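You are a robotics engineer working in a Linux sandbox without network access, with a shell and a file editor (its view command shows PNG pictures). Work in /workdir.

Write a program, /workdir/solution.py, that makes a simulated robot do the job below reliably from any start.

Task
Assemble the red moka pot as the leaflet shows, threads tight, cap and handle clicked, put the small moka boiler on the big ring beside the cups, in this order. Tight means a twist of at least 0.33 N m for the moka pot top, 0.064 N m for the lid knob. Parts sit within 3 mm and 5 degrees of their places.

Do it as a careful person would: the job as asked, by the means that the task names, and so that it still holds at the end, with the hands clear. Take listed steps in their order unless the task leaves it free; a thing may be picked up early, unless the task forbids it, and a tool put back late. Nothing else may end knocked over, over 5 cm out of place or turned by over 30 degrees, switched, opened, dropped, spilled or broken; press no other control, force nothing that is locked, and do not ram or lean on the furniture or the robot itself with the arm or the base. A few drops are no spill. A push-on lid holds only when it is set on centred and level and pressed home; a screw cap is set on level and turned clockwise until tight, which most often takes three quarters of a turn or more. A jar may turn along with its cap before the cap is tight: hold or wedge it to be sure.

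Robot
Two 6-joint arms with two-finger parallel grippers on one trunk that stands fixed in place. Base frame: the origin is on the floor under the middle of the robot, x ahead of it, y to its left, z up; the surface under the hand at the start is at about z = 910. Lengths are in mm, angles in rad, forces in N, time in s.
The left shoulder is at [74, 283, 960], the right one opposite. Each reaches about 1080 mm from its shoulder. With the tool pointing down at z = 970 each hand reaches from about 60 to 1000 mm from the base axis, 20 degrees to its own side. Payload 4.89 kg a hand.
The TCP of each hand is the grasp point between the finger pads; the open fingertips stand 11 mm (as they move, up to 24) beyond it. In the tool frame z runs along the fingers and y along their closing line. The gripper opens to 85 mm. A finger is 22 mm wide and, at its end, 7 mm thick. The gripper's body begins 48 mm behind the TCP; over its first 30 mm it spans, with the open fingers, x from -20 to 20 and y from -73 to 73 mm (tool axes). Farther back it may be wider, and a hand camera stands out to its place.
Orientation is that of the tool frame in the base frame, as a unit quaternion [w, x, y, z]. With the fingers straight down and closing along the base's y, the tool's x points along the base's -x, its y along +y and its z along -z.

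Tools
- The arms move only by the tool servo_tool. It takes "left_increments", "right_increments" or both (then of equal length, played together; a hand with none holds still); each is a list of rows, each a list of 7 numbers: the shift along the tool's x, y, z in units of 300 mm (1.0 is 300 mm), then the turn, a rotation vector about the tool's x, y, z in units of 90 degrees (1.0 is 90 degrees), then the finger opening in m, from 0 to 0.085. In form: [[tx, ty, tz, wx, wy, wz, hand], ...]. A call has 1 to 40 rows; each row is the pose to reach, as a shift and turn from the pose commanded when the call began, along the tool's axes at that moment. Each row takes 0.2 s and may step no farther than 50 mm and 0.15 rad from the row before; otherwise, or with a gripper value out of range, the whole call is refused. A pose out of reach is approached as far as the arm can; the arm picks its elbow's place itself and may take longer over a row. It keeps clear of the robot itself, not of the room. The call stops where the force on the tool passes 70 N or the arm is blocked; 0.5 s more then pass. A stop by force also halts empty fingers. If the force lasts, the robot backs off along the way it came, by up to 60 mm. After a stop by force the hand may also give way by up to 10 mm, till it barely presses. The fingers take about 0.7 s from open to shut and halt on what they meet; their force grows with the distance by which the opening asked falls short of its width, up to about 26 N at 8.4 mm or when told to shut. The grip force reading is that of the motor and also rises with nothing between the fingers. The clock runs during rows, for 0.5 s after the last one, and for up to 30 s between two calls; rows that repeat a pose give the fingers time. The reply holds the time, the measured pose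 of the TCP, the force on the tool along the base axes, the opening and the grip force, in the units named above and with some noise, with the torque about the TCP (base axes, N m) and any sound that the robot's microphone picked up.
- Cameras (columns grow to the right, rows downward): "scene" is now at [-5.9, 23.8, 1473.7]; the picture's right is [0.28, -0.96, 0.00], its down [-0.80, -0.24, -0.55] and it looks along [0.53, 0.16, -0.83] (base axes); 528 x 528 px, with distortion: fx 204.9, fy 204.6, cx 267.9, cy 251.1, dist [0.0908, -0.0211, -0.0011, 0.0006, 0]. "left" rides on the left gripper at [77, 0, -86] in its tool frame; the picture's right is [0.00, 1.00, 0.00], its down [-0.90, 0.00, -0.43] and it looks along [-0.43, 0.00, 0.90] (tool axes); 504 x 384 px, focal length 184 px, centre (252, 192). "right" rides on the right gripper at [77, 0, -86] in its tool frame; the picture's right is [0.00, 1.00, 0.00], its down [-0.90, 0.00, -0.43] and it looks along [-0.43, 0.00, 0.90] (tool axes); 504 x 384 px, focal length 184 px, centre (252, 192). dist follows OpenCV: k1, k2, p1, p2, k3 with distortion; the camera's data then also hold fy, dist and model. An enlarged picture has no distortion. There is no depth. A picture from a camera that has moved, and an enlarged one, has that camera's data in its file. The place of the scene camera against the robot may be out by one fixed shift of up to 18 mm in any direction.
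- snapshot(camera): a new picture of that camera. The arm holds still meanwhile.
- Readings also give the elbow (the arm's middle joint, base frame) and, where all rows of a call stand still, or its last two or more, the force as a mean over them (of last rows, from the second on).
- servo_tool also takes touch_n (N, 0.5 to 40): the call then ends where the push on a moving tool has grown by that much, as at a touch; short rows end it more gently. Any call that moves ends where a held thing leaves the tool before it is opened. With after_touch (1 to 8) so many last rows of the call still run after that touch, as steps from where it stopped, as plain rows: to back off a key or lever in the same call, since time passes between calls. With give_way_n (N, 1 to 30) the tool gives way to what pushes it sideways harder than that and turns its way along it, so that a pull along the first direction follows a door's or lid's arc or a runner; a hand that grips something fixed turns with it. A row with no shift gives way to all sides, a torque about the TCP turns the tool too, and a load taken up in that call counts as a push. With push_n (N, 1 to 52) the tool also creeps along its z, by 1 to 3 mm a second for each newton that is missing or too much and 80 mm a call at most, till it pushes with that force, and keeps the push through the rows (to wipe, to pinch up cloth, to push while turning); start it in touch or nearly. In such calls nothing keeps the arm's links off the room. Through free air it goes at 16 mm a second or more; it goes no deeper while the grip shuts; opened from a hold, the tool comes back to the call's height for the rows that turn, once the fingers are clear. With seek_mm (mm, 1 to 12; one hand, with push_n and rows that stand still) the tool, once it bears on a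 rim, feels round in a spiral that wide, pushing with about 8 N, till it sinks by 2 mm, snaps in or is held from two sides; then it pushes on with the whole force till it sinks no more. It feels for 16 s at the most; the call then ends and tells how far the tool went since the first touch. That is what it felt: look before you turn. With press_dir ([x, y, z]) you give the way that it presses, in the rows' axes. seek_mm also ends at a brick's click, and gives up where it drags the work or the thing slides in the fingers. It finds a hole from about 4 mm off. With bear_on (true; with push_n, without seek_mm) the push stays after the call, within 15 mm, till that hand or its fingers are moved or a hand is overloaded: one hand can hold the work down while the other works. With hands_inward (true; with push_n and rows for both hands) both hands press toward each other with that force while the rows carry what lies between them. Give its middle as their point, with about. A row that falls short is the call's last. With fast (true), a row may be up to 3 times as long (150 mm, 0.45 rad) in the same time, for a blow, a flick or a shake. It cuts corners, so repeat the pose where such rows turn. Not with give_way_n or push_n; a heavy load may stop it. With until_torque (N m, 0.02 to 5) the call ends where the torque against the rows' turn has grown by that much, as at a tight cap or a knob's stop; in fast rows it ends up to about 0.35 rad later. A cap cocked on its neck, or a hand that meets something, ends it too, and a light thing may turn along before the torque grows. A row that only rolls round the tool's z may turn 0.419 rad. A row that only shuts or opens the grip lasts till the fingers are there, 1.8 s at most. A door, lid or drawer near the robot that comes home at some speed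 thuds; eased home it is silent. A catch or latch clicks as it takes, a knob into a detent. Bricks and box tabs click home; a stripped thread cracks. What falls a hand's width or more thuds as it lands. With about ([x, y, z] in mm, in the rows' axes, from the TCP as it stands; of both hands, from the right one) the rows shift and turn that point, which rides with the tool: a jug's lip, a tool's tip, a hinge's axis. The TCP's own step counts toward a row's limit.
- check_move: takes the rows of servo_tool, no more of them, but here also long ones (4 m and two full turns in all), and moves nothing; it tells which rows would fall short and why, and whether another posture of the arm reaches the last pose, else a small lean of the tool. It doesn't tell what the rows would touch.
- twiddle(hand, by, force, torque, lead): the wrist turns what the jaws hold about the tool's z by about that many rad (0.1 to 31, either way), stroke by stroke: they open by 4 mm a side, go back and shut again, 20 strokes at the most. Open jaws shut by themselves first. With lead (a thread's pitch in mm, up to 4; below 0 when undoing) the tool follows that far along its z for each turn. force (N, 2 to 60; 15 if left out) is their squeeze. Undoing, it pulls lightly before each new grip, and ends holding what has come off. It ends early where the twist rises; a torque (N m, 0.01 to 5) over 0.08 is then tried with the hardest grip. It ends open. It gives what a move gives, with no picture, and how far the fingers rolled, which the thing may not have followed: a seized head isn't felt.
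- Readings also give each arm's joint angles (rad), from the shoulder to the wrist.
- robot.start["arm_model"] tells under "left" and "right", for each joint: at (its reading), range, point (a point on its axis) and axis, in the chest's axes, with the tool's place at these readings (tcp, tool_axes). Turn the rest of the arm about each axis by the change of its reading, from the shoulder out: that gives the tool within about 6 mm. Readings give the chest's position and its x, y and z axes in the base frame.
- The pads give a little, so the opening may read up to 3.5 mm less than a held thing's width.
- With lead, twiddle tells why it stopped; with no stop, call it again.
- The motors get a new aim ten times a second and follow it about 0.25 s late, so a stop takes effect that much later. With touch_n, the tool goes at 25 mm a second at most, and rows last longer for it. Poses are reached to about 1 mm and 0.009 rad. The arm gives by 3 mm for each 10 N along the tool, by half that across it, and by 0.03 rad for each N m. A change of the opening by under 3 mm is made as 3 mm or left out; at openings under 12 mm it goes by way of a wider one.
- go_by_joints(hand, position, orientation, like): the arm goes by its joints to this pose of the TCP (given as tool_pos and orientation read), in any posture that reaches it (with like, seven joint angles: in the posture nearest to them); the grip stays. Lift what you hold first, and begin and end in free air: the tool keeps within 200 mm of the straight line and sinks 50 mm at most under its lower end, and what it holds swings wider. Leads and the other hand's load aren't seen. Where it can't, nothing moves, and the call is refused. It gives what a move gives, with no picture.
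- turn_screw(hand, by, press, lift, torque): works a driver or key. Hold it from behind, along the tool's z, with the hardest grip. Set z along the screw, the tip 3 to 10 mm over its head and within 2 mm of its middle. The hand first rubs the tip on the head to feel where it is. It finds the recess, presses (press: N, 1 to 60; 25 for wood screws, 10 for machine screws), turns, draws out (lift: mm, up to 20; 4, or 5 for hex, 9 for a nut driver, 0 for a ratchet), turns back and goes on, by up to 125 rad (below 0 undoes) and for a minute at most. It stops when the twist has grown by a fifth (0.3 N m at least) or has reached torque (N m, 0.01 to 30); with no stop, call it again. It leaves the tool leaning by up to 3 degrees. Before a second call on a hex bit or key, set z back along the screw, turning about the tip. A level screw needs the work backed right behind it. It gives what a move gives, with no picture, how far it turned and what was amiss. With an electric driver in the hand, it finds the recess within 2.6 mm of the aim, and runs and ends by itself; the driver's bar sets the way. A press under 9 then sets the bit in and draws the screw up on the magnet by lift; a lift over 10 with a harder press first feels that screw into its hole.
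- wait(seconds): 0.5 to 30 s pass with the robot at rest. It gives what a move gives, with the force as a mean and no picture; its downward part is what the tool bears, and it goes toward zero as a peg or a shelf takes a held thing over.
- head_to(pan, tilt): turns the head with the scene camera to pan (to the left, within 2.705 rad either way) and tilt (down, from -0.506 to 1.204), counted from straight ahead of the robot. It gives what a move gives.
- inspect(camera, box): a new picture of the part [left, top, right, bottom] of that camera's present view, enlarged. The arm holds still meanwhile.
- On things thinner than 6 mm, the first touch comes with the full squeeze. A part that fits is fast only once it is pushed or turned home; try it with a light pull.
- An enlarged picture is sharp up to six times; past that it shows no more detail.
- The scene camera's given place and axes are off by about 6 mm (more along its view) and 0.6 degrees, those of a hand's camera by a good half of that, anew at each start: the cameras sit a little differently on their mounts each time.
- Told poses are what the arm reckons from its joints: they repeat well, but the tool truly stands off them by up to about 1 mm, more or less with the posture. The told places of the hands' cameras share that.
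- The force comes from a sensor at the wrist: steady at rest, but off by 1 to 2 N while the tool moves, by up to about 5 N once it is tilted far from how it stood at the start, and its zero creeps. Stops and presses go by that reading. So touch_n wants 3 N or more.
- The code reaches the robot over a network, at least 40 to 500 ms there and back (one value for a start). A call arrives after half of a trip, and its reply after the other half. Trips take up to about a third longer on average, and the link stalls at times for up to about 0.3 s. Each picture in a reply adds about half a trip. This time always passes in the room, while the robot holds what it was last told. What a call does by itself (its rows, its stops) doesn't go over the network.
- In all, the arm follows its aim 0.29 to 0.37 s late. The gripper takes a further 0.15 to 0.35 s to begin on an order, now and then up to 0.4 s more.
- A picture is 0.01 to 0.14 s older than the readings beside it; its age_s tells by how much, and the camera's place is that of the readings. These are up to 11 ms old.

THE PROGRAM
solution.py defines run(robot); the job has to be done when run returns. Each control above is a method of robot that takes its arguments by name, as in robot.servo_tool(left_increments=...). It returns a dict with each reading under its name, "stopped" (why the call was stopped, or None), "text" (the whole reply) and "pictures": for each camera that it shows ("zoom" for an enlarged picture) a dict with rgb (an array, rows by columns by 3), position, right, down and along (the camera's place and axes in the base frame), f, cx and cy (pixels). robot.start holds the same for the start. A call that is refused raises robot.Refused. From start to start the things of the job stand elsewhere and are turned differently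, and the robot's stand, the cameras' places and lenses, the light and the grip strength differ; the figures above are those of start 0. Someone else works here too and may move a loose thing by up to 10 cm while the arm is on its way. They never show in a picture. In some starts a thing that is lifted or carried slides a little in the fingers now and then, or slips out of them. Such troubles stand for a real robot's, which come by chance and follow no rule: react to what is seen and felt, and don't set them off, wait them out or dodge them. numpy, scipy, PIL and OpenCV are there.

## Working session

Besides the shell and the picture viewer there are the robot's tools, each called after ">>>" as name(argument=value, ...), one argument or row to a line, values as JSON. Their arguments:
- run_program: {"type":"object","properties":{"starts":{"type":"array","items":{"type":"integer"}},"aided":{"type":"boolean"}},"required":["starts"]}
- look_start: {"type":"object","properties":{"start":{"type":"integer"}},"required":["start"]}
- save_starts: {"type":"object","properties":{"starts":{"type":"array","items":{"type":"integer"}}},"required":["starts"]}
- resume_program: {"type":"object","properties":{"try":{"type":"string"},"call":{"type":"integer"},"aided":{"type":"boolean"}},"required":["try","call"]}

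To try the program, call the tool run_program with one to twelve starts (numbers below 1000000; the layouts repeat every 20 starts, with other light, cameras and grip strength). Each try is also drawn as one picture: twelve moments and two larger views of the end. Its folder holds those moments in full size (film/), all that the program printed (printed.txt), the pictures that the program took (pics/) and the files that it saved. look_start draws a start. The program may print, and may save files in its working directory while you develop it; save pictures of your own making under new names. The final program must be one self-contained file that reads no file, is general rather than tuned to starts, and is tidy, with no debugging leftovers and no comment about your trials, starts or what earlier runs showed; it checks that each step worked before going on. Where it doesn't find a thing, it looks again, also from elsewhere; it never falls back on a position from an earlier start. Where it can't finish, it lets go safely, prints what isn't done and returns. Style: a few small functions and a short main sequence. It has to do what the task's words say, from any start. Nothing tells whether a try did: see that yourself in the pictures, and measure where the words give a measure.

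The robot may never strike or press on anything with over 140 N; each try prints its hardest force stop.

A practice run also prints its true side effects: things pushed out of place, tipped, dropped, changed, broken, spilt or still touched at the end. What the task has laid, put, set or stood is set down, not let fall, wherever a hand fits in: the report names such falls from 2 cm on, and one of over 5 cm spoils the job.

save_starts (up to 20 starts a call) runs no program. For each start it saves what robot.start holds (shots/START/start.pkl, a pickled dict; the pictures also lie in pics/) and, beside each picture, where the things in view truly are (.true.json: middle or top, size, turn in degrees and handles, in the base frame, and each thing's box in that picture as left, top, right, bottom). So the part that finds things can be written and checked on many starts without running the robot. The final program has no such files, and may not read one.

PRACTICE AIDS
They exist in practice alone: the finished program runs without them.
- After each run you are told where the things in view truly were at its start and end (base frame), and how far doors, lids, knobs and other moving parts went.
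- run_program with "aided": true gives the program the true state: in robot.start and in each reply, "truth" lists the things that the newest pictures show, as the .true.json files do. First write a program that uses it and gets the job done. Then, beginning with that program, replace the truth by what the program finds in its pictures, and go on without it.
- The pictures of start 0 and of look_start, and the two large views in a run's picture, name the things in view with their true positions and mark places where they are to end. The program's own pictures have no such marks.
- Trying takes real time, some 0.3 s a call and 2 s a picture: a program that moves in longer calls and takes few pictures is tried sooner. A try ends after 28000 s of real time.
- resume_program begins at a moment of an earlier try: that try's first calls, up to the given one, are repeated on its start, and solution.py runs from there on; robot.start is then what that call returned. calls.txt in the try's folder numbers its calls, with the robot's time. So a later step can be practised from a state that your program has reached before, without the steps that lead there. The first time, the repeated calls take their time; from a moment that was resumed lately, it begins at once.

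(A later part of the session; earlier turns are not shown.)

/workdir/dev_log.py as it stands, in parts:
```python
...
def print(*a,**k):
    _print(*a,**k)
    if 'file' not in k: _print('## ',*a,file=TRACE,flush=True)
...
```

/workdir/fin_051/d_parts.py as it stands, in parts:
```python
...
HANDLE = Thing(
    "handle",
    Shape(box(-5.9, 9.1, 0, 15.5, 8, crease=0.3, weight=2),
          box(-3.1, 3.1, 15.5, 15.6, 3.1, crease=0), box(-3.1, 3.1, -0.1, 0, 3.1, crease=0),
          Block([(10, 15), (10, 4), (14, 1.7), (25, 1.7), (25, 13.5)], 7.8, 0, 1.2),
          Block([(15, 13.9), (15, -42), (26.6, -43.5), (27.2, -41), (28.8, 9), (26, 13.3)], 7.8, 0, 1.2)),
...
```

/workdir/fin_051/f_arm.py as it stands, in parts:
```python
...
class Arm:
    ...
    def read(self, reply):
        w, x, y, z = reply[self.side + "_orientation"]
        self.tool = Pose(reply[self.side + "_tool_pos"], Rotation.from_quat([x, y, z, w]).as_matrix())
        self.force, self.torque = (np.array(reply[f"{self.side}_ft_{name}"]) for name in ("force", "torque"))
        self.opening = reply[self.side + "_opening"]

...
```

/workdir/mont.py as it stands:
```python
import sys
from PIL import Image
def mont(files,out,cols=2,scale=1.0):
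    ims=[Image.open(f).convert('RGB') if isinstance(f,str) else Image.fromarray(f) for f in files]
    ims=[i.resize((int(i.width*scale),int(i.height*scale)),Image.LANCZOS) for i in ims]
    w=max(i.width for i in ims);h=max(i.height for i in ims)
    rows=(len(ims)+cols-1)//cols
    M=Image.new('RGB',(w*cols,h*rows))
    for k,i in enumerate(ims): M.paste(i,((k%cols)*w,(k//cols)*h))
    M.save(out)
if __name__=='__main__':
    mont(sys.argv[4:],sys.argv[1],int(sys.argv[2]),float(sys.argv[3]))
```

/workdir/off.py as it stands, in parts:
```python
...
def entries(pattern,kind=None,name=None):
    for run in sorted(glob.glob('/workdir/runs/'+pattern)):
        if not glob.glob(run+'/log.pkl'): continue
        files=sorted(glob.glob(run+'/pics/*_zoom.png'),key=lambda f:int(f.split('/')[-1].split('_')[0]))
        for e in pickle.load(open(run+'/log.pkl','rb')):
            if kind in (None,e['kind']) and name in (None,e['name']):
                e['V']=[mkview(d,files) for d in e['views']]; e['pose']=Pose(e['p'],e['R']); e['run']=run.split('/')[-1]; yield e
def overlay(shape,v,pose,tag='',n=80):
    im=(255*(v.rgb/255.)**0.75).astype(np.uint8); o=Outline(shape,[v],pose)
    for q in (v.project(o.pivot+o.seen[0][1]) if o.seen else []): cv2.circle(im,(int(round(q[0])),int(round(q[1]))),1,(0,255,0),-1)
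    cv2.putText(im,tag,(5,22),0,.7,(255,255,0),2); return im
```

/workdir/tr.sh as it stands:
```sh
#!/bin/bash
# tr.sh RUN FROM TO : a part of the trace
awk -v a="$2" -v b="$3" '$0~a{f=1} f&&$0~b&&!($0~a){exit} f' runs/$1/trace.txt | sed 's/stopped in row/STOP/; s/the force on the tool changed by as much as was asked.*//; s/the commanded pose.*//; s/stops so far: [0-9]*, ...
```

```bash
cd /workdir && W=170 ./tr.sh 052_start159 '> put_in left cap|> put_in right cap' '> install handle' | grep -v -e genexpr -e inspect | tail -32; echo ......; W=170 ./tr.sh 052_start153 '> install handle' 'abort' | grep -v -e genexpr -e inspect | grep -e '#' | head -64
```

```text
  # > put_in left cap  real 1091 cpu 107
369 630.1 l 2  [353.8, -105.9, 984.7] F [-0.2, -0.4, 0.4] T [0.06, -0.02, 0.05] g 19.6 27.7 J6 2.36 
370 636.6 l 28  [523.8, 32.3, 1080.2] F [-0.7, -0.3, 0.7] T [0.03, -0.13, 0.05] g 19.6 27.5 J6 0.449 
  # check_hold cap 0.74 at [ 519.    32.8 1048.6] d [ 0.6  0.3 -0. ] rot [-0.2 -0.1 -0.1] tilt 0.2 yaw -89 true [519.0, 32.0] foot 1049.0 tilt 0 yaw -2.0
  # check_hold cap 0.74 at [ 519.    32.8 1048.6] d [0.6 0.3 0. ] rot [-0.1 -0.1 -0.3] tilt 0.2 yaw -88 true [519.0, 32.0] foot 1049.0 tilt 0 yaw -2.0
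372 638.4 l 2  [525.0, 31.1, 1075.1] F [-0.1, -0.5, 0.8] T [0.05, -0.05, 0.04] g 19.6 27.8 J6 0.442 
373 640.0 l 4 touch_n=4 [525.2, 31.3, 1059.4] F [-0.8, -1.0, 0.4] T [0.14, -0.15, 0.03] g 19.6 27.7 J6 0.442 
374 641.1 l 1 touch_n=4 [525.1, 31.3, 1059.5] F [-0.5, -1.3, 0.5] T [0.18, -0.1, 0.03] g 19.6 27.3 J6 0.442 
375 642.4 l 2  [525.1, 31.3, 1059.5] F [-0.4, -1.3, 0.3] T [0.18, -0.08, 0.03] g 19.6 27.9 J6 0.442 
376 645.1 l 10 touch_n=4 [524.9, 31.9, 1045.4] F [-0.4, -1.4, 1.3] T [0.21, -0.08, 0.01] g 19.6 28.0 J6 0.442 STOP 9 (left hand): 
  # release cap foot [ 520.1   32.4 1013.8] tilt 0.2
377 646.6 l 1  [524.9, 31.9, 1045.4] F [-0.6, -1.2, 0.4] T [0.18, -0.1, 0.02] g 27.2 0.1 J6 0.442 heard: snap
378 648.1 l 3  [528.5, 32.0, 1068.4] F [-0.1, -0.5, 0.2] T [0.06, -0.02, 0.02] g 27.2 0.1 J6 0.438 
  # > see_on_pot cap real 1116 cpu 107
379 649.4 l 2  [528.6, 32.3, 1081.0] F [-0.1, -0.4, 0.0] T [0.05, -0.02, 0.03] g 27.2 0.0 J6 0.438 
380 651.1 l 4  [575.9, -46.1, 1110.1] F [-1.0, -0.3, 0.1] T [0.04, -0.17, 0.01] g 27.2 0.0 J6 0.543 
382 653.5 l 6  [576.8, 109.7, 1110.5] F [-0.8, -0.2, 0.2] T [0.03, -0.13, 0.02] g 27.2 0.1 J6 0.319 
  # fit_on_pot cap 0.68 at [ 520.3   32.3 1013.9] d [-0.1  0.3  1.4] rot [ 0.1 -0.4 -0. ] tilt 0.4 yaw -180 true [520.0, 32.0] foot 1014.0 tilt 0 yaw -2.0
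  # > click left cap real 1123 cpu 108
384 656.1 l 6  [520.7, 32.0, 1078.3] F [-0.1, -0.2, 0.2] T [0.02, -0.01, 0.03] g 0.0 24.9 J6 0.478 
385 657.4 l 2  [520.6, 33.0, 1061.8] F [-0.1, -0.3, 0.5] T [0.03, -0.03, 0.03] g 0.0 24.9 J6 0.476 
386 659.4 l 7 touch_n=4 [520.4, 32.9, 1053.9] F [-0.2, -0.6, 2.1] T [0.06, -0.03, 0.03] g 0.0 21.8 J6 0.476 STOP 6 (left hand): 
387 661.0 l 4 push_n=16 [520.5, 32.8, 1053.8] F [-1.7, 0.9, 16.0] T [0.09, 0.05, 0.02] g 0.0 22.1 J6 0.476 
388 662.5 l 3  [520.5, 32.8, 1053.9] F [-0.6, -0.3, 3.6] T [0.07, -0.03, 0.02] g 0.0 22.9 J6 0.476 
389 663.7 l 2  [519.9, 32.9, 1082.5] F [0.0, -0.7, 0.6] T [0.09, -0.02, 0.0] g 0.0 24.9 J6 0.476 
  # > see_on_pot cap real 1138 cpu 108
390 665.4 l 4  [577.1, 109.2, 1109.9] F [0.1, -0.9, 0.6] T [0.13, 0.01, 0.01] g 0.0 24.3 J6 0.319 
392 667.8 l 6  [576.4, -46.1, 1110.0] F [0.0, 0.3, -0.1] T [-0.06, 0.02, 0.03] g 0.0 24.4 J6 0.543 
  # fit_on_pot cap 0.71 at [ 520.3   32.1 1013.8] d [-0.1  0.1  1.2] rot [ 0.  -0.2 -0. ] tilt 0.2 yaw -180 true [520.0, 32.0] foot 1014.0 tilt 0 yaw -2.0
......
  # > install handle real 1024 cpu 84
  # > measure_seat handle left real 1024 cpu 84
  # fit_anyhow pot 0.46 at [616.8 118.3 909.7] d [-0.4 -0.3  0.5] rot [-0.1  0.2 -0. ] tilt 0.3 yaw 179 true [615.0, 118.0] foot 910.0 tilt 0 yaw -65.0
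  # fit_anyhow pot 0.46 at [616.7 118.3 909.7] d [-0.  0. -0.] rot [0.  0.  0.1] tilt 0.3 yaw 179 true [615.0, 118.0] foot 910.0 tilt 0 yaw -65.0
  # measure_seat top 0.52 at [617.2 118.7 956.7] d [0.5 0.4 0. ] rot [-0.  0.  0.] tilt 0.0 yaw 179 true [613.0, 119.0] foot 956.5 tilt 0 yaw 180.0
  # > take handle  right  real 1030 cpu 86
  # fit_anyhow handle 0.54 at [553.6 -50.9 925. ] d [ 0.5  0.2 -0.5] rot [ 0.6 -3.   0.1] tilt 87.5 yaw -88 true [540.0, -62.0] foot 896.5 tilt 90 yaw -88.0
  # locate handle 0.49 at [553.3 -50.8 925.4] d [-0.3  0.1  0.5] rot [-0.4  0.5  0.8] tilt 87.9 yaw -87 true [540.0, -62.0] foot 896.5 tilt 90 yaw -88.0
  # > hand_over right real 1053 cpu 86
##  slip handle [ 577.  -18. 1038.] REAL
##  Trouble: the thing has slipped out of the fingers
  # > install handle real 1059 cpu 87
  # > look_for handle real 1059 cpu 87
  # > see_on_counter handle   real 1070 cpu 87
  # candidates handle [(array([625., -48., 922.]), 79), (array([592., -25., 918.]), 104)] true [599.0, -48.0] foot 905.5 tilt 89 yaw 53.0 took 4
  # see_on_counter handle 0.22 at [623.1 -49.1 922.5] d [-1.5 -1.5  0. ] rot [-7.5  7.  -2.9] tilt 89.0 yaw 142 true [599.0, -48.0] foot 905.5 tilt 89 yaw 53.0
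  # see_on_counter handle 0.17 at [592.3 -24.6 914.8] d [ 0.2  0.  -2.8] rot [-2.8 -8.9  2.5] tilt 100.8 yaw -39 true [599.0, -48.0] foot 905.5 tilt 89 yaw 53.0
  # > see_on_counter handle   real 1177 cpu 97
  # candidates handle [(array([591., -24., 925.]), 93), (array([625., -48., 925.]), 91), (array([ 843., -223.,  917.]), 83), (array([ 939., -265.,  922.]), 103), (array([
  # see_on_counter handle 0.22 at [590.6 -24.8 923.5] d [-0.  -1.2 -1.3] rot [-9.   0.3  0.1] tilt 100.6 yaw -39 true [599.0, -48.0] foot 905.5 tilt 89 yaw 53.0
  # see_on_counter handle 0.24 at [624.7 -51.6 932.8] d [-0.  -4.   8.2] rot [ -2.8 -10.3  -2.4] tilt 86.7 yaw 141 true [599.0, -48.0] foot 905.5 tilt 89 yaw 53.0
  # see_on_counter handle 0.13 at [ 840.7 -220.9  914.3] d [-1.9  2.3 -2.6] rot [2.6 1.5 0.3] tilt 84.7 yaw 148 true [599.0, -48.0] foot 905.5 tilt 89 yaw 53.0
  # see_on_counter handle 0.13 at [ 939.4 -266.9  913.1] d [-0.  -2.3 -8.6] rot [-16.7   7.6   0.8] tilt 117.6 yaw -167 true [599.0, -48.0] foot 905.5 tilt 89 yaw 53.0
  # see_on_counter handle 0.22 at [467.7  48.3 904.9] d [ 3.2  1.9 -8.1] rot [14.6 -5.6 -0.7] tilt 104.3 yaw -179 true [599.0, -48.0] foot 905.5 tilt 89 yaw 53.0
##  Trouble: the handle is not to be seen
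  # > install handle real 1290 cpu 137
  # > look_for handle real 1290 cpu 137
  # > see_on_counter handle   real 1300 cpu 137
  # candidates handle [(array([624., -49., 921.]), 83), (array([604., -35., 944.]), 85), (array([592., -70., 921.]), 98), (array([573., -48., 923.]), 95), (array([459.,  
  # see_on_counter handle 0.22 at [623.1 -48.  926. ] d [-1.2  0.7  4.6] rot [-1.6  1.8 -1.1] tilt 85.5 yaw 144 true [599.0, -48.0] foot 905.5 tilt 89 yaw 53.0
  # see_on_counter handle 0.27 at [603.  -34.8 940.2] d [-0.7  0.4 -3.4] rot [-4.7  0.1  1.1] tilt 89.1 yaw -37 true [599.0, -48.0] foot 905.5 tilt 89 yaw 53.0
  # see_on_counter handle 0.25 at [591.6 -69.5 921.4] d [-0.3  0.9  0.1] rot [ 4.1 -5.2 -2.5] tilt 99.4 yaw 55 true [599.0, -48.0] foot 905.5 tilt 89 yaw 53.0
  # see_on_counter handle 0.22 at [572.3 -47.1 930.1] d [-0.5  0.9  6.8] rot [ 3.7  6.4 -0.8] tilt 94.1 yaw -37 true [599.0, -48.0] foot 905.5 tilt 89 yaw 53.0
  # see_on_counter handle 0.16 at [464.2  34.4 913.3] d [ 5.2  3.2 -1.8] rot [-12.4   0.9  -0.5] tilt 99.7 yaw 178 true [599.0, -48.0] foot 905.5 tilt 89 yaw 53.0
  # see_on_counter handle 0.13 at [ 431.9 -158.4  922.8] d [ 1.   0.7 -5. ] rot [  2.5 -17.1   1.9] tilt 78.6 yaw 90 true [599.0, -48.0] foot 905.5 tilt 89 yaw 53.0
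  # > measure_seat handle left real 1368 cpu 161
  # fit_anyhow pot 0.48 at [617.5 118.6 909.4] d [ 0.8  0.3 -0.3] rot [ 0.1 -0.4  0. ] tilt 0.2 yaw 179 true [615.0, 118.0] foot 910.0 tilt 0 yaw -65.0
  # fit_anyhow pot 0.48 at [617.5 118.6 909.4] d [-0.  0. -0.] rot [0.  0.  0.1] tilt 0.2 yaw 179 true [615.0, 118.0] foot 910.0 tilt 0 yaw -65.0
  # measure_seat top 0.52 at [617.1 118.7 956.4] d [-0.4  0.2  0. ] rot [ 0.  -0.  -0.1] tilt 0.0 yaw 179 true [613.0, 119.0] foot 956.5 tilt 0 yaw 180.0
  # > take handle  right  real 1381 cpu 163
  # fit_anyhow handle 0.11 at [ 425.1 -182.3  949.1] d [ 1.4 -3.1 -0.5] rot [-2.8 13.   0.5] tilt 19.1 yaw -89 true [599.0, -48.0] foot 905.5 tilt 89 yaw 53.0
  # fit_anyhow handle 0.10 at [ 425.8 -180.8  949.9] d [ 2.  -1.5  0.2] rot [-0.2 10.   2.7] tilt 16.6 yaw -88 true [599.0, -48.0] foot 905.5 tilt 89 yaw 53.0
##  Trouble: the handle is not where it was seen
  # > install handle real 1397 cpu 164
  # > look_for handle real 1397 cpu 164
  # > see_on_counter handle   real 1410 cpu 164
  # candidates handle [(array([606., -73., 924.]), 84), (array([ 417., -306.,  933.]), 81), (array([ 542., -271.,  921.]), 89), (array([ 418., -248.,  932.]), 75), (array
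  # see_on_counter handle 0.22 at [604.7 -72.7 927.3] d [-1.   0.7  3.1] rot [-1.3 -0.1 -0.2] tilt 83.3 yaw 143 true [599.0, -48.0] foot 905.5 tilt 89 yaw 53.0
  # see_on_counter handle 0.22 at [ 421.2 -305.6  934.7] d [3.8 0.  1.9] rot [-8.1 -6.9 -0.7] tilt 89.6 yaw 0 true [599.0, -48.0] foot 905.5 tilt 89 yaw 53.0
  # see_on_counter handle 0.17 at [ 547.3 -271.   918. ] d [ 5.2  0.2 -3.2] rot [ -3.7 -14.4  -0.5] tilt 103.4 yaw 89 true [599.0, -48.0] foot 905.5 tilt 89 yaw 53.0
  # see_on_counter handle 0.21 at [ 424.3 -243.3  939.7] d [6.7 4.4 7.7] rot [-8.2 -4.4  0.9] tilt 66.9 yaw -0 true [599.0, -48.0] foot 905.5 tilt 89 yaw 53.0
  # see_on_counter handle 0.21 at [ 459.2 -328.7  926. ] d [ 0.8 -2.1 -1.6] rot [ 8.  -1.4  0.2] tilt 109.5 yaw -179 true [599.0, -48.0] foot 905.5 tilt 89 yaw 53.0
  # see_on_counter handle 0.19 at [ 422.4 -244.1  928.8] d [ 5.   0.5 -3.7] rot [-9.5 -7.6 -1.7] tilt 91.1 yaw 0 true [599.0, -48.0] foot 905.5 tilt 89 yaw 53.0
  # > see_on_counter handle   real 1558 cpu 186
  # candidates handle [(array([573., -47., 926.]), 90), (array([606., -73., 924.]), 89), (array([ 841., -223.,  917.]), 90), (array([462.,  31., 915.]), 90), (array([840.
  # see_on_counter handle 0.20 at [574.1 -46.  927. ] d [1.3 1.  0.5] rot [-0.9  3.4  0.2] tilt 87.7 yaw -39 true [599.0, -48.0] foot 905.5 tilt 89 yaw 53.0
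  # see_on_counter handle 0.22 at [605.6 -72.9 927.4] d [-0.8 -0.4  3.8] rot [-2.   5.6 -0.6] tilt 83.9 yaw 143 true [599.0, -48.0] foot 905.5 tilt 89 yaw 53.0
  # see_on_counter handle 0.13 at [ 840.5 -220.9  914.1] d [-0.3  1.7 -3.4] rot [-3.1  4.4  1.6] tilt 84.9 yaw 148 true [599.0, -48.0] foot 905.5 tilt 89 yaw 53.0
  # see_on_counter handle 0.18 at [461.5  34.4 912.1] d [-0.9  3.3 -3.2] rot [-5.3 -0.7 -0.8] tilt 95.1 yaw -179 true [599.0, -48.0] foot 905.5 tilt 89 yaw 53.0
  # see_on_counter handle 0.06 at [836.  144.  919.2] d [-4.4 -3.4  1. ] rot [ -9.   -0.9 -12.5] tilt 91.3 yaw -159 true [599.0, -48.0] foot 905.5 tilt 89 yaw 53.0
  # see_on_counter handle 0.16 at [ 764.5 -143.9  920.1] d [-0.5  0.6  1.2] rot [-1.3 -2.4 -0.9] tilt 87.2 yaw -178 true [599.0, -48.0] foot 905.5 tilt 89 yaw 53.0
  # see_on_counter handle 0.18 at [ 812.6 -194.7  915. ] d [-0.9  0.6 -2. ] rot [ 2.7  5.8 -0.7] tilt 99.5 yaw -57 true [599.0, -48.0] foot 905.5 tilt 89 yaw 53.0
##  Trouble: the handle is not to be seen
  # > install handle real 1722 cpu 230
```

```bash
cd /workdir && cat > t_v.py <<'E'
exec(open('/workdir/off.py').read())
es=[e for e in entries('052_start153',kind='see_on_counter',name='handle')]
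ims=[]
for e in (es[0],es[8]):
    for v in e['V']: ims.append(overlay(HANDLE.shape,v,e['pose'],f"{e['score']:.2f}"))
Image.fromarray(np.vstack([np.hstack(ims[:2]),np.hstack(ims[2:])])).save('pics/v.png'); print(ims[0].shape)
E
python3 t_v.py; W=170 ./tr.sh 052_start153 '> take handle' 'look_for' | grep -v -e genexpr -e inspect | head -30
```

```text
(384, 504, 3)
  # > take handle  right  real 1030 cpu 86
372 562.2 l 15  [419.6, 559.7, 1300.7] F [0.0, 0.0, -0.1] T [0.03, -0.04, -0.02] g 0.0 25.0 J6 -0.721 
373 567.4 r 22  [597.2, -126.5, 1013.5] F [1.3, 0.0, 0.7] T [0.0, 0.19, 0.01] g 25.2 0.1 J6 0.25 
375 569.5 r 6  [531.4, 29.9, 1020.6] F [1.0, -0.5, 0.4] T [0.07, 0.13, 0.0] g 25.2 0.1 J6 0.524 
  # fit_anyhow handle 0.54 at [553.6 -50.9 925. ] d [ 0.5  0.2 -0.5] rot [ 0.6 -3.   0.1] tilt 87.5 yaw -88 true [540.0, -62.0] foot 896.5 tilt 90 yaw -88.0
377 572.1 r 7  [532.6, -72.4, 992.6] F [1.4, 0.3, 1.3] T [-0.02, 0.2, 0.01] g 25.2 0.1 J6 0.37 
  # locate handle 0.49 at [553.3 -50.8 925.4] d [-0.3  0.1  0.5] rot [-0.4  0.5  0.8] tilt 87.9 yaw -87 true [540.0, -62.0] foot 896.5 tilt 90 yaw -88.0
379 573.5 r 2  [534.2, -72.0, 984.7] F [1.2, -0.3, 0.8] T [0.05, 0.16, 0.01] g 25.2 0.0 J6 0.36 
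380 575.6 r 7 touch_n=4 [535.5, -72.5, 951.7] F [1.1, -0.2, 0.8] T [0.03, 0.15, 0.03] g 25.2 0.1 J6 0.36 
381 577.3 r 5 touch_n=4 [535.7, -73.3, 943.4] F [1.5, 0.4, 0.6] T [-0.07, 0.22, 0.02] g 25.2 0.1 J6 0.358 
382 578.8 r 1  [535.7, -73.3, 943.5] F [1.8, 0.5, 1.2] T [-0.07, 0.25, 0.02] g 13.1 25.0 J6 0.358 
383 580.3 r 4  [535.8, -73.3, 958.4] F [1.2, 0.3, -0.4] T [-0.05, 0.16, -0.01] g 13.1 25.1 J6 0.358 
  # > hand_over right real 1053 cpu 86
384 581.6 r 2  [535.4, -73.2, 980.1] F [1.2, 0.5, 0.1] T [-0.06, 0.16, 0.01] g 13.1 25.2 J6 0.356 
385 584.3 r 16  [591.6, -47.5, 1039.3] F [2.2, 1.0, 0.9] T [-0.15, 0.23, 0.18] g 4.3 0.0 J6 -1.068 STOP 11 (right hand): the held thing left the tool; 
##  slip handle [ 577.  -18. 1038.] REAL
##  Trouble: the thing has slipped out of the fingers
386 586.0 r 5  [587.5, -75.8, 1073.9] F [3.0, 0.9, 0.6] T [-0.12, 0.31, 0.27] g 4.3 0.0 J6 -1.129 
  # > install handle real 1059 cpu 87
```

View /workdir/pics/v.png

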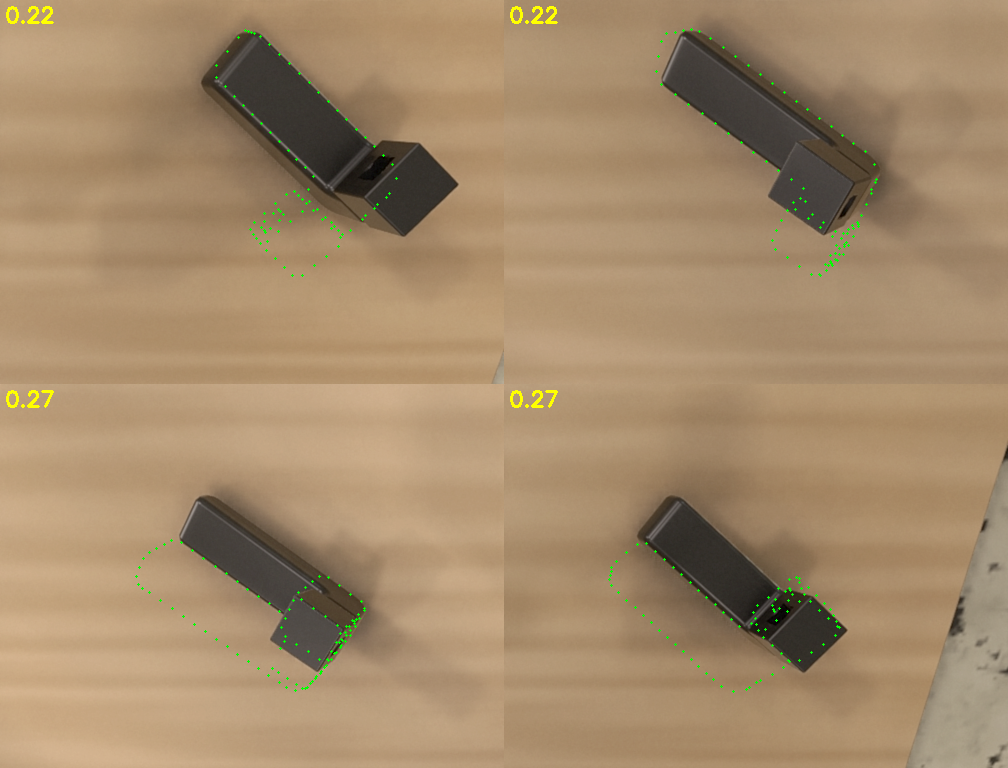

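```bash
cd /workdir && W=150 ./tr.sh 052_start141 '> install coffee' '> install gasket' | grep -v -e genexpr -e inspect | sed 's/ T \[[^]]*\]//' | awk '/see_on_pot/{f=1} f' | head -60
```

```text
  # > see_on_pot coffee pad real 925 cpu 107
269 596.2 l 2  [392.9, -75.7, 1013.7] F [-0.1, -0.2, -1.4] g 47.2 0.1 J6 -2.595 
270 603.5 l 30  [582.5, -111.8, 1049.7] F [-0.2, 0.2, -0.4] g 47.2 0.0 J6 0.613 
272 606.7 l 6  [583.3, 43.6, 1049.9] F [-0.5, -0.6, -0.3] g 47.2 0.1 J6 0.412 
  # fit_on_pot coffee pad 0.32 at [525.9 -31.2 960.2] d [-0.6  2.4  7.3] rot [-3.6  0.3  0. ] tilt 3.6 yaw -0 true [438.0, -87.0] foot 909.5 tilt 0 ya
  # fit_on_pot coffee pad 0.38 at [525.2 -34.2 963.8] d [-1.3 -0.6  3. ] rot [16.5 -9.5 -0.4] tilt 19.0 yaw -2 true [438.0, -87.0] foot 909.5 tilt 0 y
  # fit_on_pot coffee pad 0.37 at [524.9 -33.9 965.7] d [-0.4 -2.5  4.4] rot [  4.9 -16.2  -7.3] tilt 25.8 yaw -5 true [438.0, -87.0] foot 909.5 tilt 
  # fit_on_pot coffee pad 0.40 at [525.3 -32.5 964.2] d [-2.5  3.3  2.8] rot [ 0.7  3.1 -0.9] tilt 20.9 yaw 1 true [438.0, -87.0] foot 909.5 tilt 0 ya
  # fit_on_pot coffee pad 0.33 at [524.8 -34.1 964.7] d [ 0.8 -0.5  3.3] rot [-17.2  -6.7   7.9] tilt 24.5 yaw 2 true [438.0, -87.0] foot 909.5 tilt 0
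  # fit_on_pot coffee pad 0.32 at [525.6 -34.2 960.8] d [-3.5 -0.6 -0.6] rot [-16.4  11.4  -7.5] tilt 20.9 yaw -2 true [438.0, -87.0] foot 909.5 tilt 
  # fit_on_pot coffee pad 0.41 at [525.1 -32.5 964. ] d [-0.2  3.3  2.6] rot [  1.3 -17.1   6.3] tilt 20.0 yaw 4 true [438.0, -87.0] foot 909.5 tilt 0
  # fit_on_pot coffee pad 0.37 at [524.3 -32.8 966. ] d [-3.5 -1.4  4.6] rot [10.8  6.6  5.1] tilt 31.3 yaw 2 true [438.0, -87.0] foot 909.5 tilt 0 ya
274 609.8 l 2  [583.2, 44.3, 1046.7] F [0.1, -0.1, -0.1] g 47.2 0.1 J6 0.41 
276 612.9 l 6  [582.2, -110.5, 1047.2] F [-0.1, 0.6, -0.5] g 47.2 0.1 J6 0.611 
  # fit_anyhow pot 0.41 at [526.  -33.2 909.8] d [-0.6  0.4 -0. ] rot [ 0.6  0.4 -0. ] tilt 0.3 yaw -0 true [525.0, -33.0] foot 910.0 tilt 0 yaw -124.
  # fit_anyhow pot 0.41 at [526.  -33.2 909.8] d [-0.5  0.4 -0. ] rot [ 0.5  0.4 -0. ] tilt 0.2 yaw -0 true [525.0, -33.0] foot 910.0 tilt 0 yaw -124.
278 617.0 l 6  [517.3, -38.0, 1149.6] F [0.2, -0.6, -0.6] g 47.2 0.1 J6 0.576 
280 619.7 l 4  [418.3, -37.5, 1150.0] F [0.4, 0.1, -0.3] g 47.2 0.1 J6 0.672 
282 622.5 l 4  [417.9, -136.7, 1150.0] F [-0.1, 0.3, -0.2] g 47.2 0.0 J6 0.794 
284 625.2 l 4  [516.8, -136.2, 1150.4] F [-0.3, -0.1, -0.4] g 47.2 0.1 J6 0.693 
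  # > see_on_counter coffee pad   real 957 cpu 109
  # candidates coffee pad [(array([438., -86., 910.]), 6), (array([293., -25., 939.]), 98), (array([ 304., -100.,  927.]), 82), (array([ 324., -155., 
286 633.0 l 5  [489.0, -184.1, 1048.0] F [0.0, 0.1, 0.0] g 47.2 0.1 J6 0.77 
288 636.4 l 7  [491.2, 1.0, 1024.6] F [-0.1, -0.6, -0.2] g 47.2 0.0 J6 0.545 
  # see_on_counter coffee pad 0.66 at [438.  -86.7 909.4] d [ 0.1 -0.8 -0.3] rot [-5.4 -1.2  0. ] tilt 0.0 yaw -0 true [438.0, -87.0] foot 909.5 tilt 
  # > measure_seat coffee pad left real 974 cpu 117
290 641.2 l 4  [582.2, 44.6, 1047.0] F [-0.4, -0.6, -0.4] g 47.2 0.0 J6 0.41 
292 644.4 l 6  [582.6, -110.9, 1046.8] F [0.2, 0.3, -0.2] g 47.2 0.0 J6 0.611 
  # fit_anyhow pot 0.40 at [526.4 -33.5 909.6] d [ 0.5 -0.3 -0.2] rot [-0.3 -0.5  0. ] tilt 0.3 yaw -0 true [525.0, -33.0] foot 910.0 tilt 0 yaw -124.
  # fit_anyhow pot 0.40 at [526.4 -33.5 909.6] d [ 0.5 -0.3 -0.2] rot [-0.2 -0.6 -0. ] tilt 0.4 yaw -0 true [525.0, -33.0] foot 910.0 tilt 0 yaw -124.
  # measure_seat sieve 0.48 at [526.5 -32.9 949.6] d [0.1 0.6 0. ] rot [0. 0. 0.] tilt 0.0 yaw -0 true [527.0, -33.0] foot 949.5 tilt 0 yaw -1.0
  # > take coffee pad  left  real 982 cpu 118
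294 649.0 l 9  [582.2, -142.3, 1045.4] F [-0.1, 0.6, -0.2] g 50.0 0.0 J6 -0.394 
296 652.1 l 6  [432.8, -77.3, 1026.1] F [0.0, -0.1, -0.1] g 50.0 0.0 J6 -0.339 
  # fit_anyhow coffee pad 0.71 at [437.9 -86.8 909.8] d [-0.1 -0.1  0.4] rot [0.  0.1 0. ] tilt 0.1 yaw 0 true [438.0, -87.0] foot 909.5 tilt 0 yaw 15
298 658.0 l 18  [438.3, -86.9, 990.2] F [-0.3, -0.2, 0.1] g 50.0 0.0 J6 -2.419 
  # locate coffee pad 0.70 at [437.9 -86.9 909.7] d [ 0.  -0.  -0.1] rot [ 0. -0. -0.] tilt 0.1 yaw 0 true [438.0, -87.0] foot 909.5 tilt 0 yaw 15.0
300 660.5 l 2  [438.2, -87.1, 982.4] F [0.0, -0.2, 0.3] g 50.0 0.1 J6 -2.428 
301 663.1 l 7 touch_n=4 [438.5, -87.3, 948.2] F [-0.1, -0.3, 0.0] g 50.0 0.0 J6 -2.428 
302 665.3 l 5 touch_n=4 [437.5, -87.3, 940.1] F [-0.1, -0.4, 0.2] g 50.0 0.0 J6 -2.426 
303 667.0 l 1  [437.5, -87.3, 940.2] F [-0.2, -0.2, 0.1] g 36.3 4.5 J6 -2.426 
304 669.1 l 4  [437.6, -87.4, 955.0] F [-0.2, 0.0, -0.4] g 36.3 4.7 J6 -2.426 
  # check_hold coffee pad 0.67 at [437.5 -87.  924.1] d [-0.5 -0.3  0.4] rot [-0.1 -0.3  0. ] tilt 0.4 yaw 0 true [438.0, -87.0] foot 924.5 tilt 0 yaw
  # check_hold coffee pad 0.67 at [437.5 -87.  924.1] d [-0.5 -0.3  0.4] rot [-0.1 -0.3  0.2] tilt 0.4 yaw -0 true [438.0, -87.0] foot 924.5 tilt 0 ya
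  # > put_in left coffee pad  real 1007 cpu 118
306 671.6 l 2  [438.1, -86.4, 983.9] F [-0.4, -0.6, -1.0] g 36.3 4.3 J6 -2.428 
307 677.6 l 24  [526.6, -32.2, 1026.9] F [-0.5, -0.1, -0.2] g 36.3 4.5 J6 0.559 
  # check_hold coffee pad 0.52 at [526.3 -32.1 996. ] d [0.1 0.6 0. ] rot [ 0.3 -0.   0.1] tilt 0.5 yaw -180 true [526.0, -32.0] foot 996.5 tilt 0 yaw
  # check_hold coffee pad 0.52 at [526.3 -32.1 996. ] d [0.2 0.6 0. ] rot [ 0.3 -0.   0.2] tilt 0.5 yaw 180 true [526.0, -32.0] foot 996.5 tilt 0 yaw 
309 680.1 l 2  [526.5, -33.5, 1021.4] F [-0.3, 0.1, -0.1] g 36.3 4.5 J6 0.562 
310 682.0 l 4 touch_n=4 [526.5, -33.5, 1005.6] F [-0.1, 0.0, 0.2] g 36.3 4.7 J6 0.562 
311 683.6 l 1 touch_n=4 [526.4, -33.5, 1005.7] F [0.0, -0.1, 0.2] g 36.3 4.8 J6 0.562 
312 685.2 l 2  [526.5, -33.5, 1005.7] F [0.0, -0.1, 0.3] g 36.3 4.1 J6 0.562 
313 688.1 l 13 touch_n=4 [527.3, -33.5, 992.2] F [-0.2, 0.0, 1.0] g 36.3 12.6 J6 0.562 STOP 9 (left hand): 
  # release coffee pad foot [527.1 -33.2 961.3] tilt 0.1
314 689.8 l 1  [527.3, -33.5, 992.3] F [-0.1, -0.2, 0.1] g 42.8 0.1 J6 0.562 
315 691.6 l 3  [526.8, -33.4, 1011.0] F [0.0, -0.3, -1.1] g 42.8 0.0 J6 0.562 
  # > see_on_pot coffee pad real 1036 cpu 119
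316 693.2 l 2  [526.8, -33.3, 1015.1] F [0.1, -0.3, -0.8] g 42.8 0.0 J6 0.562 
317 695.2 l 4  [582.7, 44.5, 1048.8] F [-0.6, -0.2, -0.2] g 42.8 0.1 J6 0.412 
```

```bash
cd /workdir && W=150 ./tr.sh 052_start142 '> install coffee' '> install gasket' | grep -v -e genexpr -e inspect | sed 's/ T \[[^]]*\]//' | grep -e '#' -e STOP | grep -v -e 'fit_anyhow pot' -e measure_seat | head -48
```

```text
  # > install coffee pad real 505 cpu 73
  # > take coffee pad  left  real 511 cpu 74
  # fit_anyhow coffee pad 0.60 at [387.9  39.3 910.3] d [ 0.5 -0.2 -1.1] rot [-0.7 -0.6  0. ] tilt 0.3 yaw -0 true [388.0, 40.0] foot 909.5 tilt 0 yaw
  # locate coffee pad 0.50 at [387.8  39.2 910.2] d [-0.  -0.1 -0.1] rot [-0.1 -0.   0. ] tilt 0.2 yaw -0 true [388.0, 40.0] foot 909.5 tilt 0 yaw 127
  # check_hold coffee pad 0.54 at [389.2  38.8 924.7] d [-1.  -0.6  0.7] rot [ 0.4 -0.5  0. ] tilt 0.5 yaw -0 true [389.0, 39.0] foot 925.5 tilt 0 yaw
  # check_hold coffee pad 0.53 at [389.2  38.8 924.7] d [-1.  -0.6  0.7] rot [ 0.4 -0.5  0.2] tilt 0.5 yaw -0 true [389.0, 39.0] foot 925.5 tilt 0 yaw
  # > put_in left coffee pad  real 530 cpu 74
  # check_hold coffee pad 0.46 at [514.8 124.2 996.1] d [ 0.1 -0.1  0. ] rot [ 0.1  0.3 -0.1] tilt 0.3 yaw 0 true [514.0, 125.0] foot 996.5 tilt 0 yaw
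  # check_hold coffee pad 0.46 at [514.8 124.2 996.1] d [ 0.1 -0.1  0. ] rot [ 0.1  0.3 -0.2] tilt 0.3 yaw 0 true [514.0, 125.0] foot 996.5 tilt 0 yaw
140 221.3 l 13 touch_n=4 [513.2, 124.7, 992.7] F [-0.3, -0.6, 0.8] g 36.4 8.7 J6 0.328 STOP 9 (left hand): 
  # release coffee pad foot [514.6 124.2 961.8] tilt 0.2
  # > see_on_pot coffee pad real 550 cpu 75
  # fit_on_pot coffee pad 0.39 at [514.7 126.3 954.9] d [-0.3  1.3  1.8] rot [ 4.3 -1.7  0. ] tilt 4.6 yaw -0 true [515.0, 125.0] foot 952.5 tilt 0 ya
##  Trouble: the coffee pad does not sit right
  # > install coffee pad real 557 cpu 75
  # > take coffee pad  left  real 558 cpu 75
  # fit_anyhow coffee pad 0.50 at [513.9 124.7 953.2] d [-0.8 -1.7 -1.7] rot [-4.3  2.7 -0. ] tilt 1.0 yaw -0 true [515.0, 125.0] foot 952.5 tilt 0 ya
  # locate coffee pad 0.43 at [514.3 124.5 953.7] d [ 0.4 -0.2  0.5] rot [-0.9 -0.9  0. ] tilt 0.9 yaw -0 true [515.0, 125.0] foot 952.5 tilt 0 yaw 12
157 246.3 l 4 touch_n=4 [514.3, 125.0, 991.0] F [-0.7, -0.4, 1.0] g 49.2 0.1 J6 0.314 STOP 4 (left hand): 
##  Trouble: the fingers land on something
  # > install coffee pad real 576 cpu 76
  # > see_on_pot coffee pad real 576 cpu 76
  # fit_on_pot coffee pad 0.39 at [514.6 126.6 954.5] d [-0.4  1.6  1.4] rot [ 4.4 -1.8  0. ] tilt 4.8 yaw -0 true [515.0, 125.0] foot 952.5 tilt 0 ya
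##  Trouble: the coffee pad does not sit right
  # > install coffee pad real 583 cpu 76
  # > take coffee pad  left  real 583 cpu 77
  # fit_anyhow coffee pad 0.52 at [514.  124.3 953.2] d [-0.6 -2.4 -1.3] rot [-4.8  2.7  0.1] tilt 1.0 yaw 0 true [515.0, 125.0] foot 952.5 tilt 0 yaw
  # locate coffee pad 0.42 at [513.9 124.  953.4] d [-0.1 -0.2  0.1] rot [-1.3  0.7  0. ] tilt 2.4 yaw 0 true [515.0, 125.0] foot 952.5 tilt 0 yaw 124
172 268.9 l 4 touch_n=4 [515.2, 125.6, 991.2] F [-0.6, -0.3, 0.9] g 49.2 0.3 J6 0.834 STOP 3 (left hand): 
##  Trouble: the fingers land on something
  # > install coffee pad real 603 cpu 78
  # > see_on_pot coffee pad real 603 cpu 78
  # fit_on_pot coffee pad 0.44 at [514.4 124.4 953.5] d [-0.7 -0.6  0.4] rot [-0.7  1.4  0. ] tilt 1.6 yaw -0 true [515.0, 125.0] foot 952.5 tilt 0 ya
```

```bash
cd /workdir && grep -n -B4 -A1 "Trouble" runs/052_start141/trace.txt | sed 's/ T \[[^]]*\]//' | cut -c1-200 | head -48
```

```text
179-126 272.9 l 2  [335.2, 5.3, 982.3] F [0.0, 0.1, 0.6] g 49.6 0.2 J6 -0.337 
180-127 275.5 l 7 touch_n=4 [335.2, 5.0, 947.6] F [-0.1, -0.1, 0.6] g 49.6 0.0 J6 -0.337 
181-128 277.4 l 4 touch_n=4 [335.3, 5.1, 939.6] F [0.1, -0.4, 0.5] g 49.6 0.0 J6 -0.337 
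182-129 280.7 l 1  [335.2, 5.2, 939.6] F [0.0, -0.3, 0.7] g 36.8 3.6 J6 -0.337 stopped in row 1 (left hand): the held thing left the tool; the commanded pose is now the measured one
183:##  Trouble: the thing has slipped out of the fingers
184-130 283.7 l 5  [335.2, 5.2, 984.7] F [-0.5, -0.1, -0.3] g 36.8 5.1 J6 -0.333 
--
201-  # fit_anyhow coffee pad 0.02 at [335.    7.3 909.8] d [-0.3  1.8  0.3] rot [ 2.7 -0.9 -0. ] tilt 3.0 yaw -0 true [567.0, -104.0] foot 909.5 tilt 0 yaw -127.0
202-  # fit_anyhow coffee pad 0.05 at [320.3   4.2 905.1] d [-15.   -1.2  -4.5] rot [ -5.4 -21.8   1.4] tilt 22.4 yaw 3 true [567.0, -104.0] foot 909.5 tilt 0 yaw -127.0
203-  # <genexpr> coffee pad 0.05 at [332.6 -23.6 920. ] d [-3.2  3.6  4.9] rot [15.4 13.8  0.8] tilt 22.7 yaw 3 true [567.0, -104.0] foot 909.5 tilt 0 yaw -127.0
204-  # <genexpr> coffee pad 0.08 at [339.3  -9.4 935. ] d [0.8 0.  1.3] rot [-0.1 -0.   0.1] tilt 118.0 yaw -21 true [567.0, -104.0] foot 909.5 tilt 0 yaw -127.0
205:##  Trouble: the coffee pad is not where it was seen
206-140 302.9 l 5  [262.1, -31.6, 1056.8] F [-0.1, 0.1, -0.8] g 49.1 0.2 J6 -0.169 
--
358-236 520.1 l 2  [576.7, -99.7, 982.9] F [0.2, 0.4, 0.5] g 49.1 0.0 J6 0.997 
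359-237 522.6 l 7 touch_n=4 [571.3, -101.8, 949.4] F [0.0, 0.1, 0.7] g 49.1 0.0 J6 1.002 
360-238 524.8 l 5 touch_n=4 [570.2, -102.5, 942.4] F [1.3, 0.0, 3.8] g 49.1 0.2 J6 1.004 
361-239 527.3 l 1  [569.4, -102.6, 940.9] F [0.1, 0.3, 0.3] g 36.8 0.0 J6 1.0 stopped in row 1 (left hand): the held thing left the tool; the commanded pose is now the measured one
362:##  Trouble: the thing has slipped out of the fingers
363-240 528.9 l 5  [574.4, -100.1, 974.1] F [-0.3, 0.1, 0.0] g 34.0 0.2 J6 0.995 stopped in row 4 (left hand): the held thing left the tool; the commanded pose is now the measured one
364:##  Trouble: the thing has slipped out of the fingers
365-241 530.8 l 4  [582.1, -96.9, 1018.0] F [-0.1, 0.1, -0.1] g 34.0 0.0 J6 0.984 
--
404-265 589.1 l 23 touch_n=4 [428.5, -84.7, 935.8] F [0.2, -0.1, -0.7] g 36.3 4.9 J6 -2.634 stopped in row 11 (left hand): the force on the tool changed by as much as was asked; the commanded pose now
405-  # release coffee pad foot [437.7 -87.1 909.1] tilt 0.1
406-266 590.9 l 1  [428.5, -84.7, 936.0] F [0.0, -0.3, -0.5] g 47.2 0.1 J6 -2.634 
407-267 592.6 l 3  [414.8, -80.9, 959.6] F [0.3, -0.4, -1.1] g 47.2 0.1 J6 -2.62 
408:##  Trouble: the coffee pad has to be taken anew
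409-268 594.6 l 4  [393.1, -75.4, 998.7] F [0.3, -0.1, -1.2] g 47.2 0.1 J6 -2.595 
--
528-  # > put_in left gasket  real 1077 cpu 121
529-337 728.9 l 2  [394.7, 245.4, 979.3] F [-0.2, 0.0, -0.6] g 11.5 36.7 J6 0.117 
530-338 732.3 l 19  [482.9, 73.2, 1007.5] F [-0.2, -0.2, -0.2] g 2.1 0.1 J6 0.45 stopped in row 13 (left hand): the held thing left the tool; the commanded pose is now the measured one
531-##  slip gasket [482.  53. 981.] REAL
532:##  Trouble: the thing has slipped out of the fingers
533-339 734.5 l 5  [482.7, 72.5, 1052.4] F [-0.2, -0.2, -0.5] g 2.1 0.0 J6 0.45 
```

```bash
cd /workdir && W=160 ./tr.sh 052_start152 '> install gasket' '> install filter' | grep -v -e genexpr -e inspect | sed 's/ T \[[^]]*\]//' | grep -e '#' -e STOP | grep -v -e 'fit_anyhow pot' -e measure_seat -e '> install' | uniq -w 42 | head -44
```

```text
  # > take gasket  left  real 645 cpu 79
  # fit_anyhow gasket 0.72 at [456.9 333.5 925.4] d [ 0.2  0.2 -0.2] rot [-0.6 -0.1 -0. ] tilt 0.2 yaw -0 true [458.0, 333.0] foot 926.0 tilt 0 yaw -99.0
  # locate gasket 0.67 at [456.9 333.4 925.4] d [-0.  -0.1  0. ] rot [0.1 0.1 0. ] tilt 0.1 yaw -0 true [458.0, 333.0] foot 926.0 tilt 0 yaw -99.0
  # check_hold gasket 0.68 at [456.4 332.7 940.7] d [ 0.8 -0.7 -0.3] rot [ 1.   0.2 -0.1] tilt 0.9 yaw 0 true [457.0, 333.0] foot 941.0 tilt 1 yaw -101.0
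  # > put_in left gasket  real 665 cpu 80
  # check_hold gasket 0.62 at [ 483.5   52.8 1000.8] d [-0.  -0.5 -0.5] rot [ 0.1  0.1 -0. ] tilt 0.2 yaw 0 true [484.0, 53.0] foot 1001.0 tilt 0 yaw -101.0
207 336.8 l 9 touch_n=4 [483.7, 74.8, 992.8] F [0.4, -0.1, 1.2] g 10.5 19.4 J6 0.443 STOP 9 (left hand): 
  # release gasket foot [483.2  53.4 966.9] tilt 0.2
  # > see_on_pot gasket real 702 cpu 80
  # fit_on_pot gasket 0.48 at [483.2  50.5 962.9] d [-0.5 -2.5 -3.7] rot [ 0.2 -0.   0. ] tilt 0.2 yaw 0 true [540.0, -50.0] foot 1032.0 tilt 1 yaw -101.0
##  Trouble: the gasket does not sit right
  # > look_for gasket real 712 cpu 80
  # > see_on_pot gasket real 712 cpu 80
  # fit_on_pot gasket 0.46 at [483.2  50.4 963. ] d [-0.5 -2.6 -3.5] rot [ 0.2 -0.   0. ] tilt 0.2 yaw 0 true [540.0, 106.0] foot 1032.0 tilt 1 yaw -101.0
  # fit_on_pot gasket 0.43 at [483.   50.  962.9] d [ -0.8  -2.9 -11.7] rot [ 2.2 -2.6  0.2] tilt 3.3 yaw 0 true [540.0, 106.0] foot 1032.0 tilt 1 yaw -101.0
  # fit_on_pot gasket 0.39 at [483.4  51.  965. ] d [ 0.2 -3.  -9.8] rot [-15.4 -10.9  -1.7] tilt 4.6 yaw -1 true [540.0, 106.0] foot 1032.0 tilt 1 yaw -101.0
  # fit_on_pot gasket 0.34 at [483.1  53.4 967. ] d [-1.2  1.4 -7.8] rot [ 8.4  6.4 -1.2] tilt 12.5 yaw -0 true [540.0, 106.0] foot 1032.0 tilt 1 yaw -101.0
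  # fit_on_pot gasket 0.32 at [482.7  46.  969.5] d [ 0.1 -6.9 -5.3] rot [  3.6 -18.4  -2.5] tilt 6.0 yaw -2 true [540.0, 106.0] foot 1032.0 tilt 1 yaw -101.0
  # fit_on_pot gasket 0.38 at [483.7  50.  966. ] d [-1.1 -2.9 -8.8] rot [-3.4 16.6 -1.2] tilt 7.2 yaw -0 true [540.0, 106.0] foot 1032.0 tilt 1 yaw -101.0
  # fit_on_pot gasket 0.38 at [482.5  52.6 965.6] d [-0.6  0.6 -9.2] rot [ 4.9 -9.7  2.5] tilt 15.2 yaw 1 true [540.0, 106.0] foot 1032.0 tilt 1 yaw -101.0
  # fit_on_pot gasket 0.39 at [482.4  47.9 965.9] d [-1.9 -6.1 -8.8] rot [-11.4   1.9  -1.9] tilt 12.9 yaw -2 true [540.0, 106.0] foot 1032.0 tilt 1 yaw -101.0
  # > see_on_counter gasket   real 735 cpu 81
  # candidates gasket [(array([542.,  73., 916.]), 18)] true [542.0, 73.0] foot 916.0 tilt 18 yaw -87.0 took 2
  # see_on_counter gasket 0.60 at [541.7  73.4 915.9] d [ 0.   0.2 -0. ] rot [0.1 0.1 0. ] tilt 18.2 yaw -1 true [542.0, 73.0] foot 916.0 tilt 18 yaw -87.0
  # > take gasket  left  real 754 cpu 86
  # fit_anyhow gasket 0.55 at [542.   73.5 915.6] d [ 0.3  0.1 -0.3] rot [0.  0.3 0. ] tilt 17.9 yaw -73 true [542.0, 73.0] foot 916.0 tilt 18 yaw -87.0
  # locate gasket 0.40 at [542.   73.5 915.6] d [ 0. -0. -0.] rot [-0.  0. -0.] tilt 17.9 yaw -73 true [542.0, 73.0] foot 916.0 tilt 18 yaw -87.0
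##  Trouble: the gasket is not where it was seen
  # > look_for gasket real 765 cpu 86
  # > see_on_pot gasket real 765 cpu 86
  # fit_on_pot gasket 0.44 at [483.1  50.3 963.1] d [-0.7 -0.1 -3.7] rot [ 0.2 -0.2 -0. ] tilt 0.3 yaw 0 true [542.0, 73.0] foot 916.0 tilt 18 yaw -87.0
  # fit_on_pot gasket 0.40 at [482.4  48.6 964. ] d [ -1.4  -1.7 -10.8] rot [ 9.3 -1.4  0.5] tilt 9.4 yaw 0 true [542.0, 73.0] foot 916.0 tilt 18 yaw -87.0
  # fit_on_pot gasket 0.35 at [481.6  47.6 966.2] d [-1.6 -3.7 -8.8] rot [-11.5  -6.2  -0.1] tilt 9.9 yaw 0 true [542.0, 73.0] foot 916.0 tilt 18 yaw -87.0
  # fit_on_pot gasket 0.34 at [482.4  53.  964.7] d [ -1.9   3.6 -10.3] rot [ 3.5  4.5 -0.7] tilt 17.7 yaw 1 true [542.0, 73.0] foot 916.0 tilt 18 yaw -87.0
  # fit_on_pot gasket 0.28 at [483.2  54.2 970.3] d [ 0.6  3.9 -4.8] rot [  3.  -18.4  -1.1] tilt 5.5 yaw -0 true [542.0, 73.0] foot 916.0 tilt 18 yaw -87.0
  # fit_on_pot gasket 0.40 at [483.   50.1 963.8] d [ -1.9  -0.2 -11.2] rot [-1.8 23.6  0.9] tilt 1.7 yaw 1 true [542.0, 73.0] foot 916.0 tilt 18 yaw -87.0
  # fit_on_pot gasket 0.34 at [483.2  49.5 967. ] d [-0.   0.1 -8.1] rot [ 12.  -14.2   2.2] tilt 8.5 yaw 1 true [542.0, 73.0] foot 916.0 tilt 18 yaw -87.0
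  # fit_on_pot gasket 0.38 at [482.4  48.8 963.9] d [ -1.9  -2.6 -11.2] rot [-6.1  3.2  0.3] tilt 16.0 yaw -1 true [542.0, 73.0] foot 916.0 tilt 18 yaw -87.0
  # > see_on_counter gasket   real 786 cpu 87
  # candidates gasket [(array([542.,  73., 916.]), 18)] true [542.0, 73.0] foot 916.0 tilt 18 yaw -87.0 took 2
  # see_on_counter gasket 0.58 at [541.8  73.2 915.6] d [-0.   0.  -0.2] rot [0.2 0.2 0.1] tilt 18.1 yaw -1 true [542.0, 73.0] foot 916.0 tilt 18 yaw -87.0
  # > take gasket  left  real 804 cpu 92
  # fit_anyhow gasket 0.53 at [542.   73.5 915.8] d [0.2 0.3 0.2] rot [0.  0.5 0.1] tilt 17.5 yaw -87 true [542.0, 73.0] foot 916.0 tilt 18 yaw -87.0
  # locate gasket 0.39 at [542.   73.4 915.8] d [-0. -0. -0.] rot [-0.1  0.2  0. ] tilt 17.3 yaw -87 true [542.0, 73.0] foot 916.0 tilt 18 yaw -87.0
```

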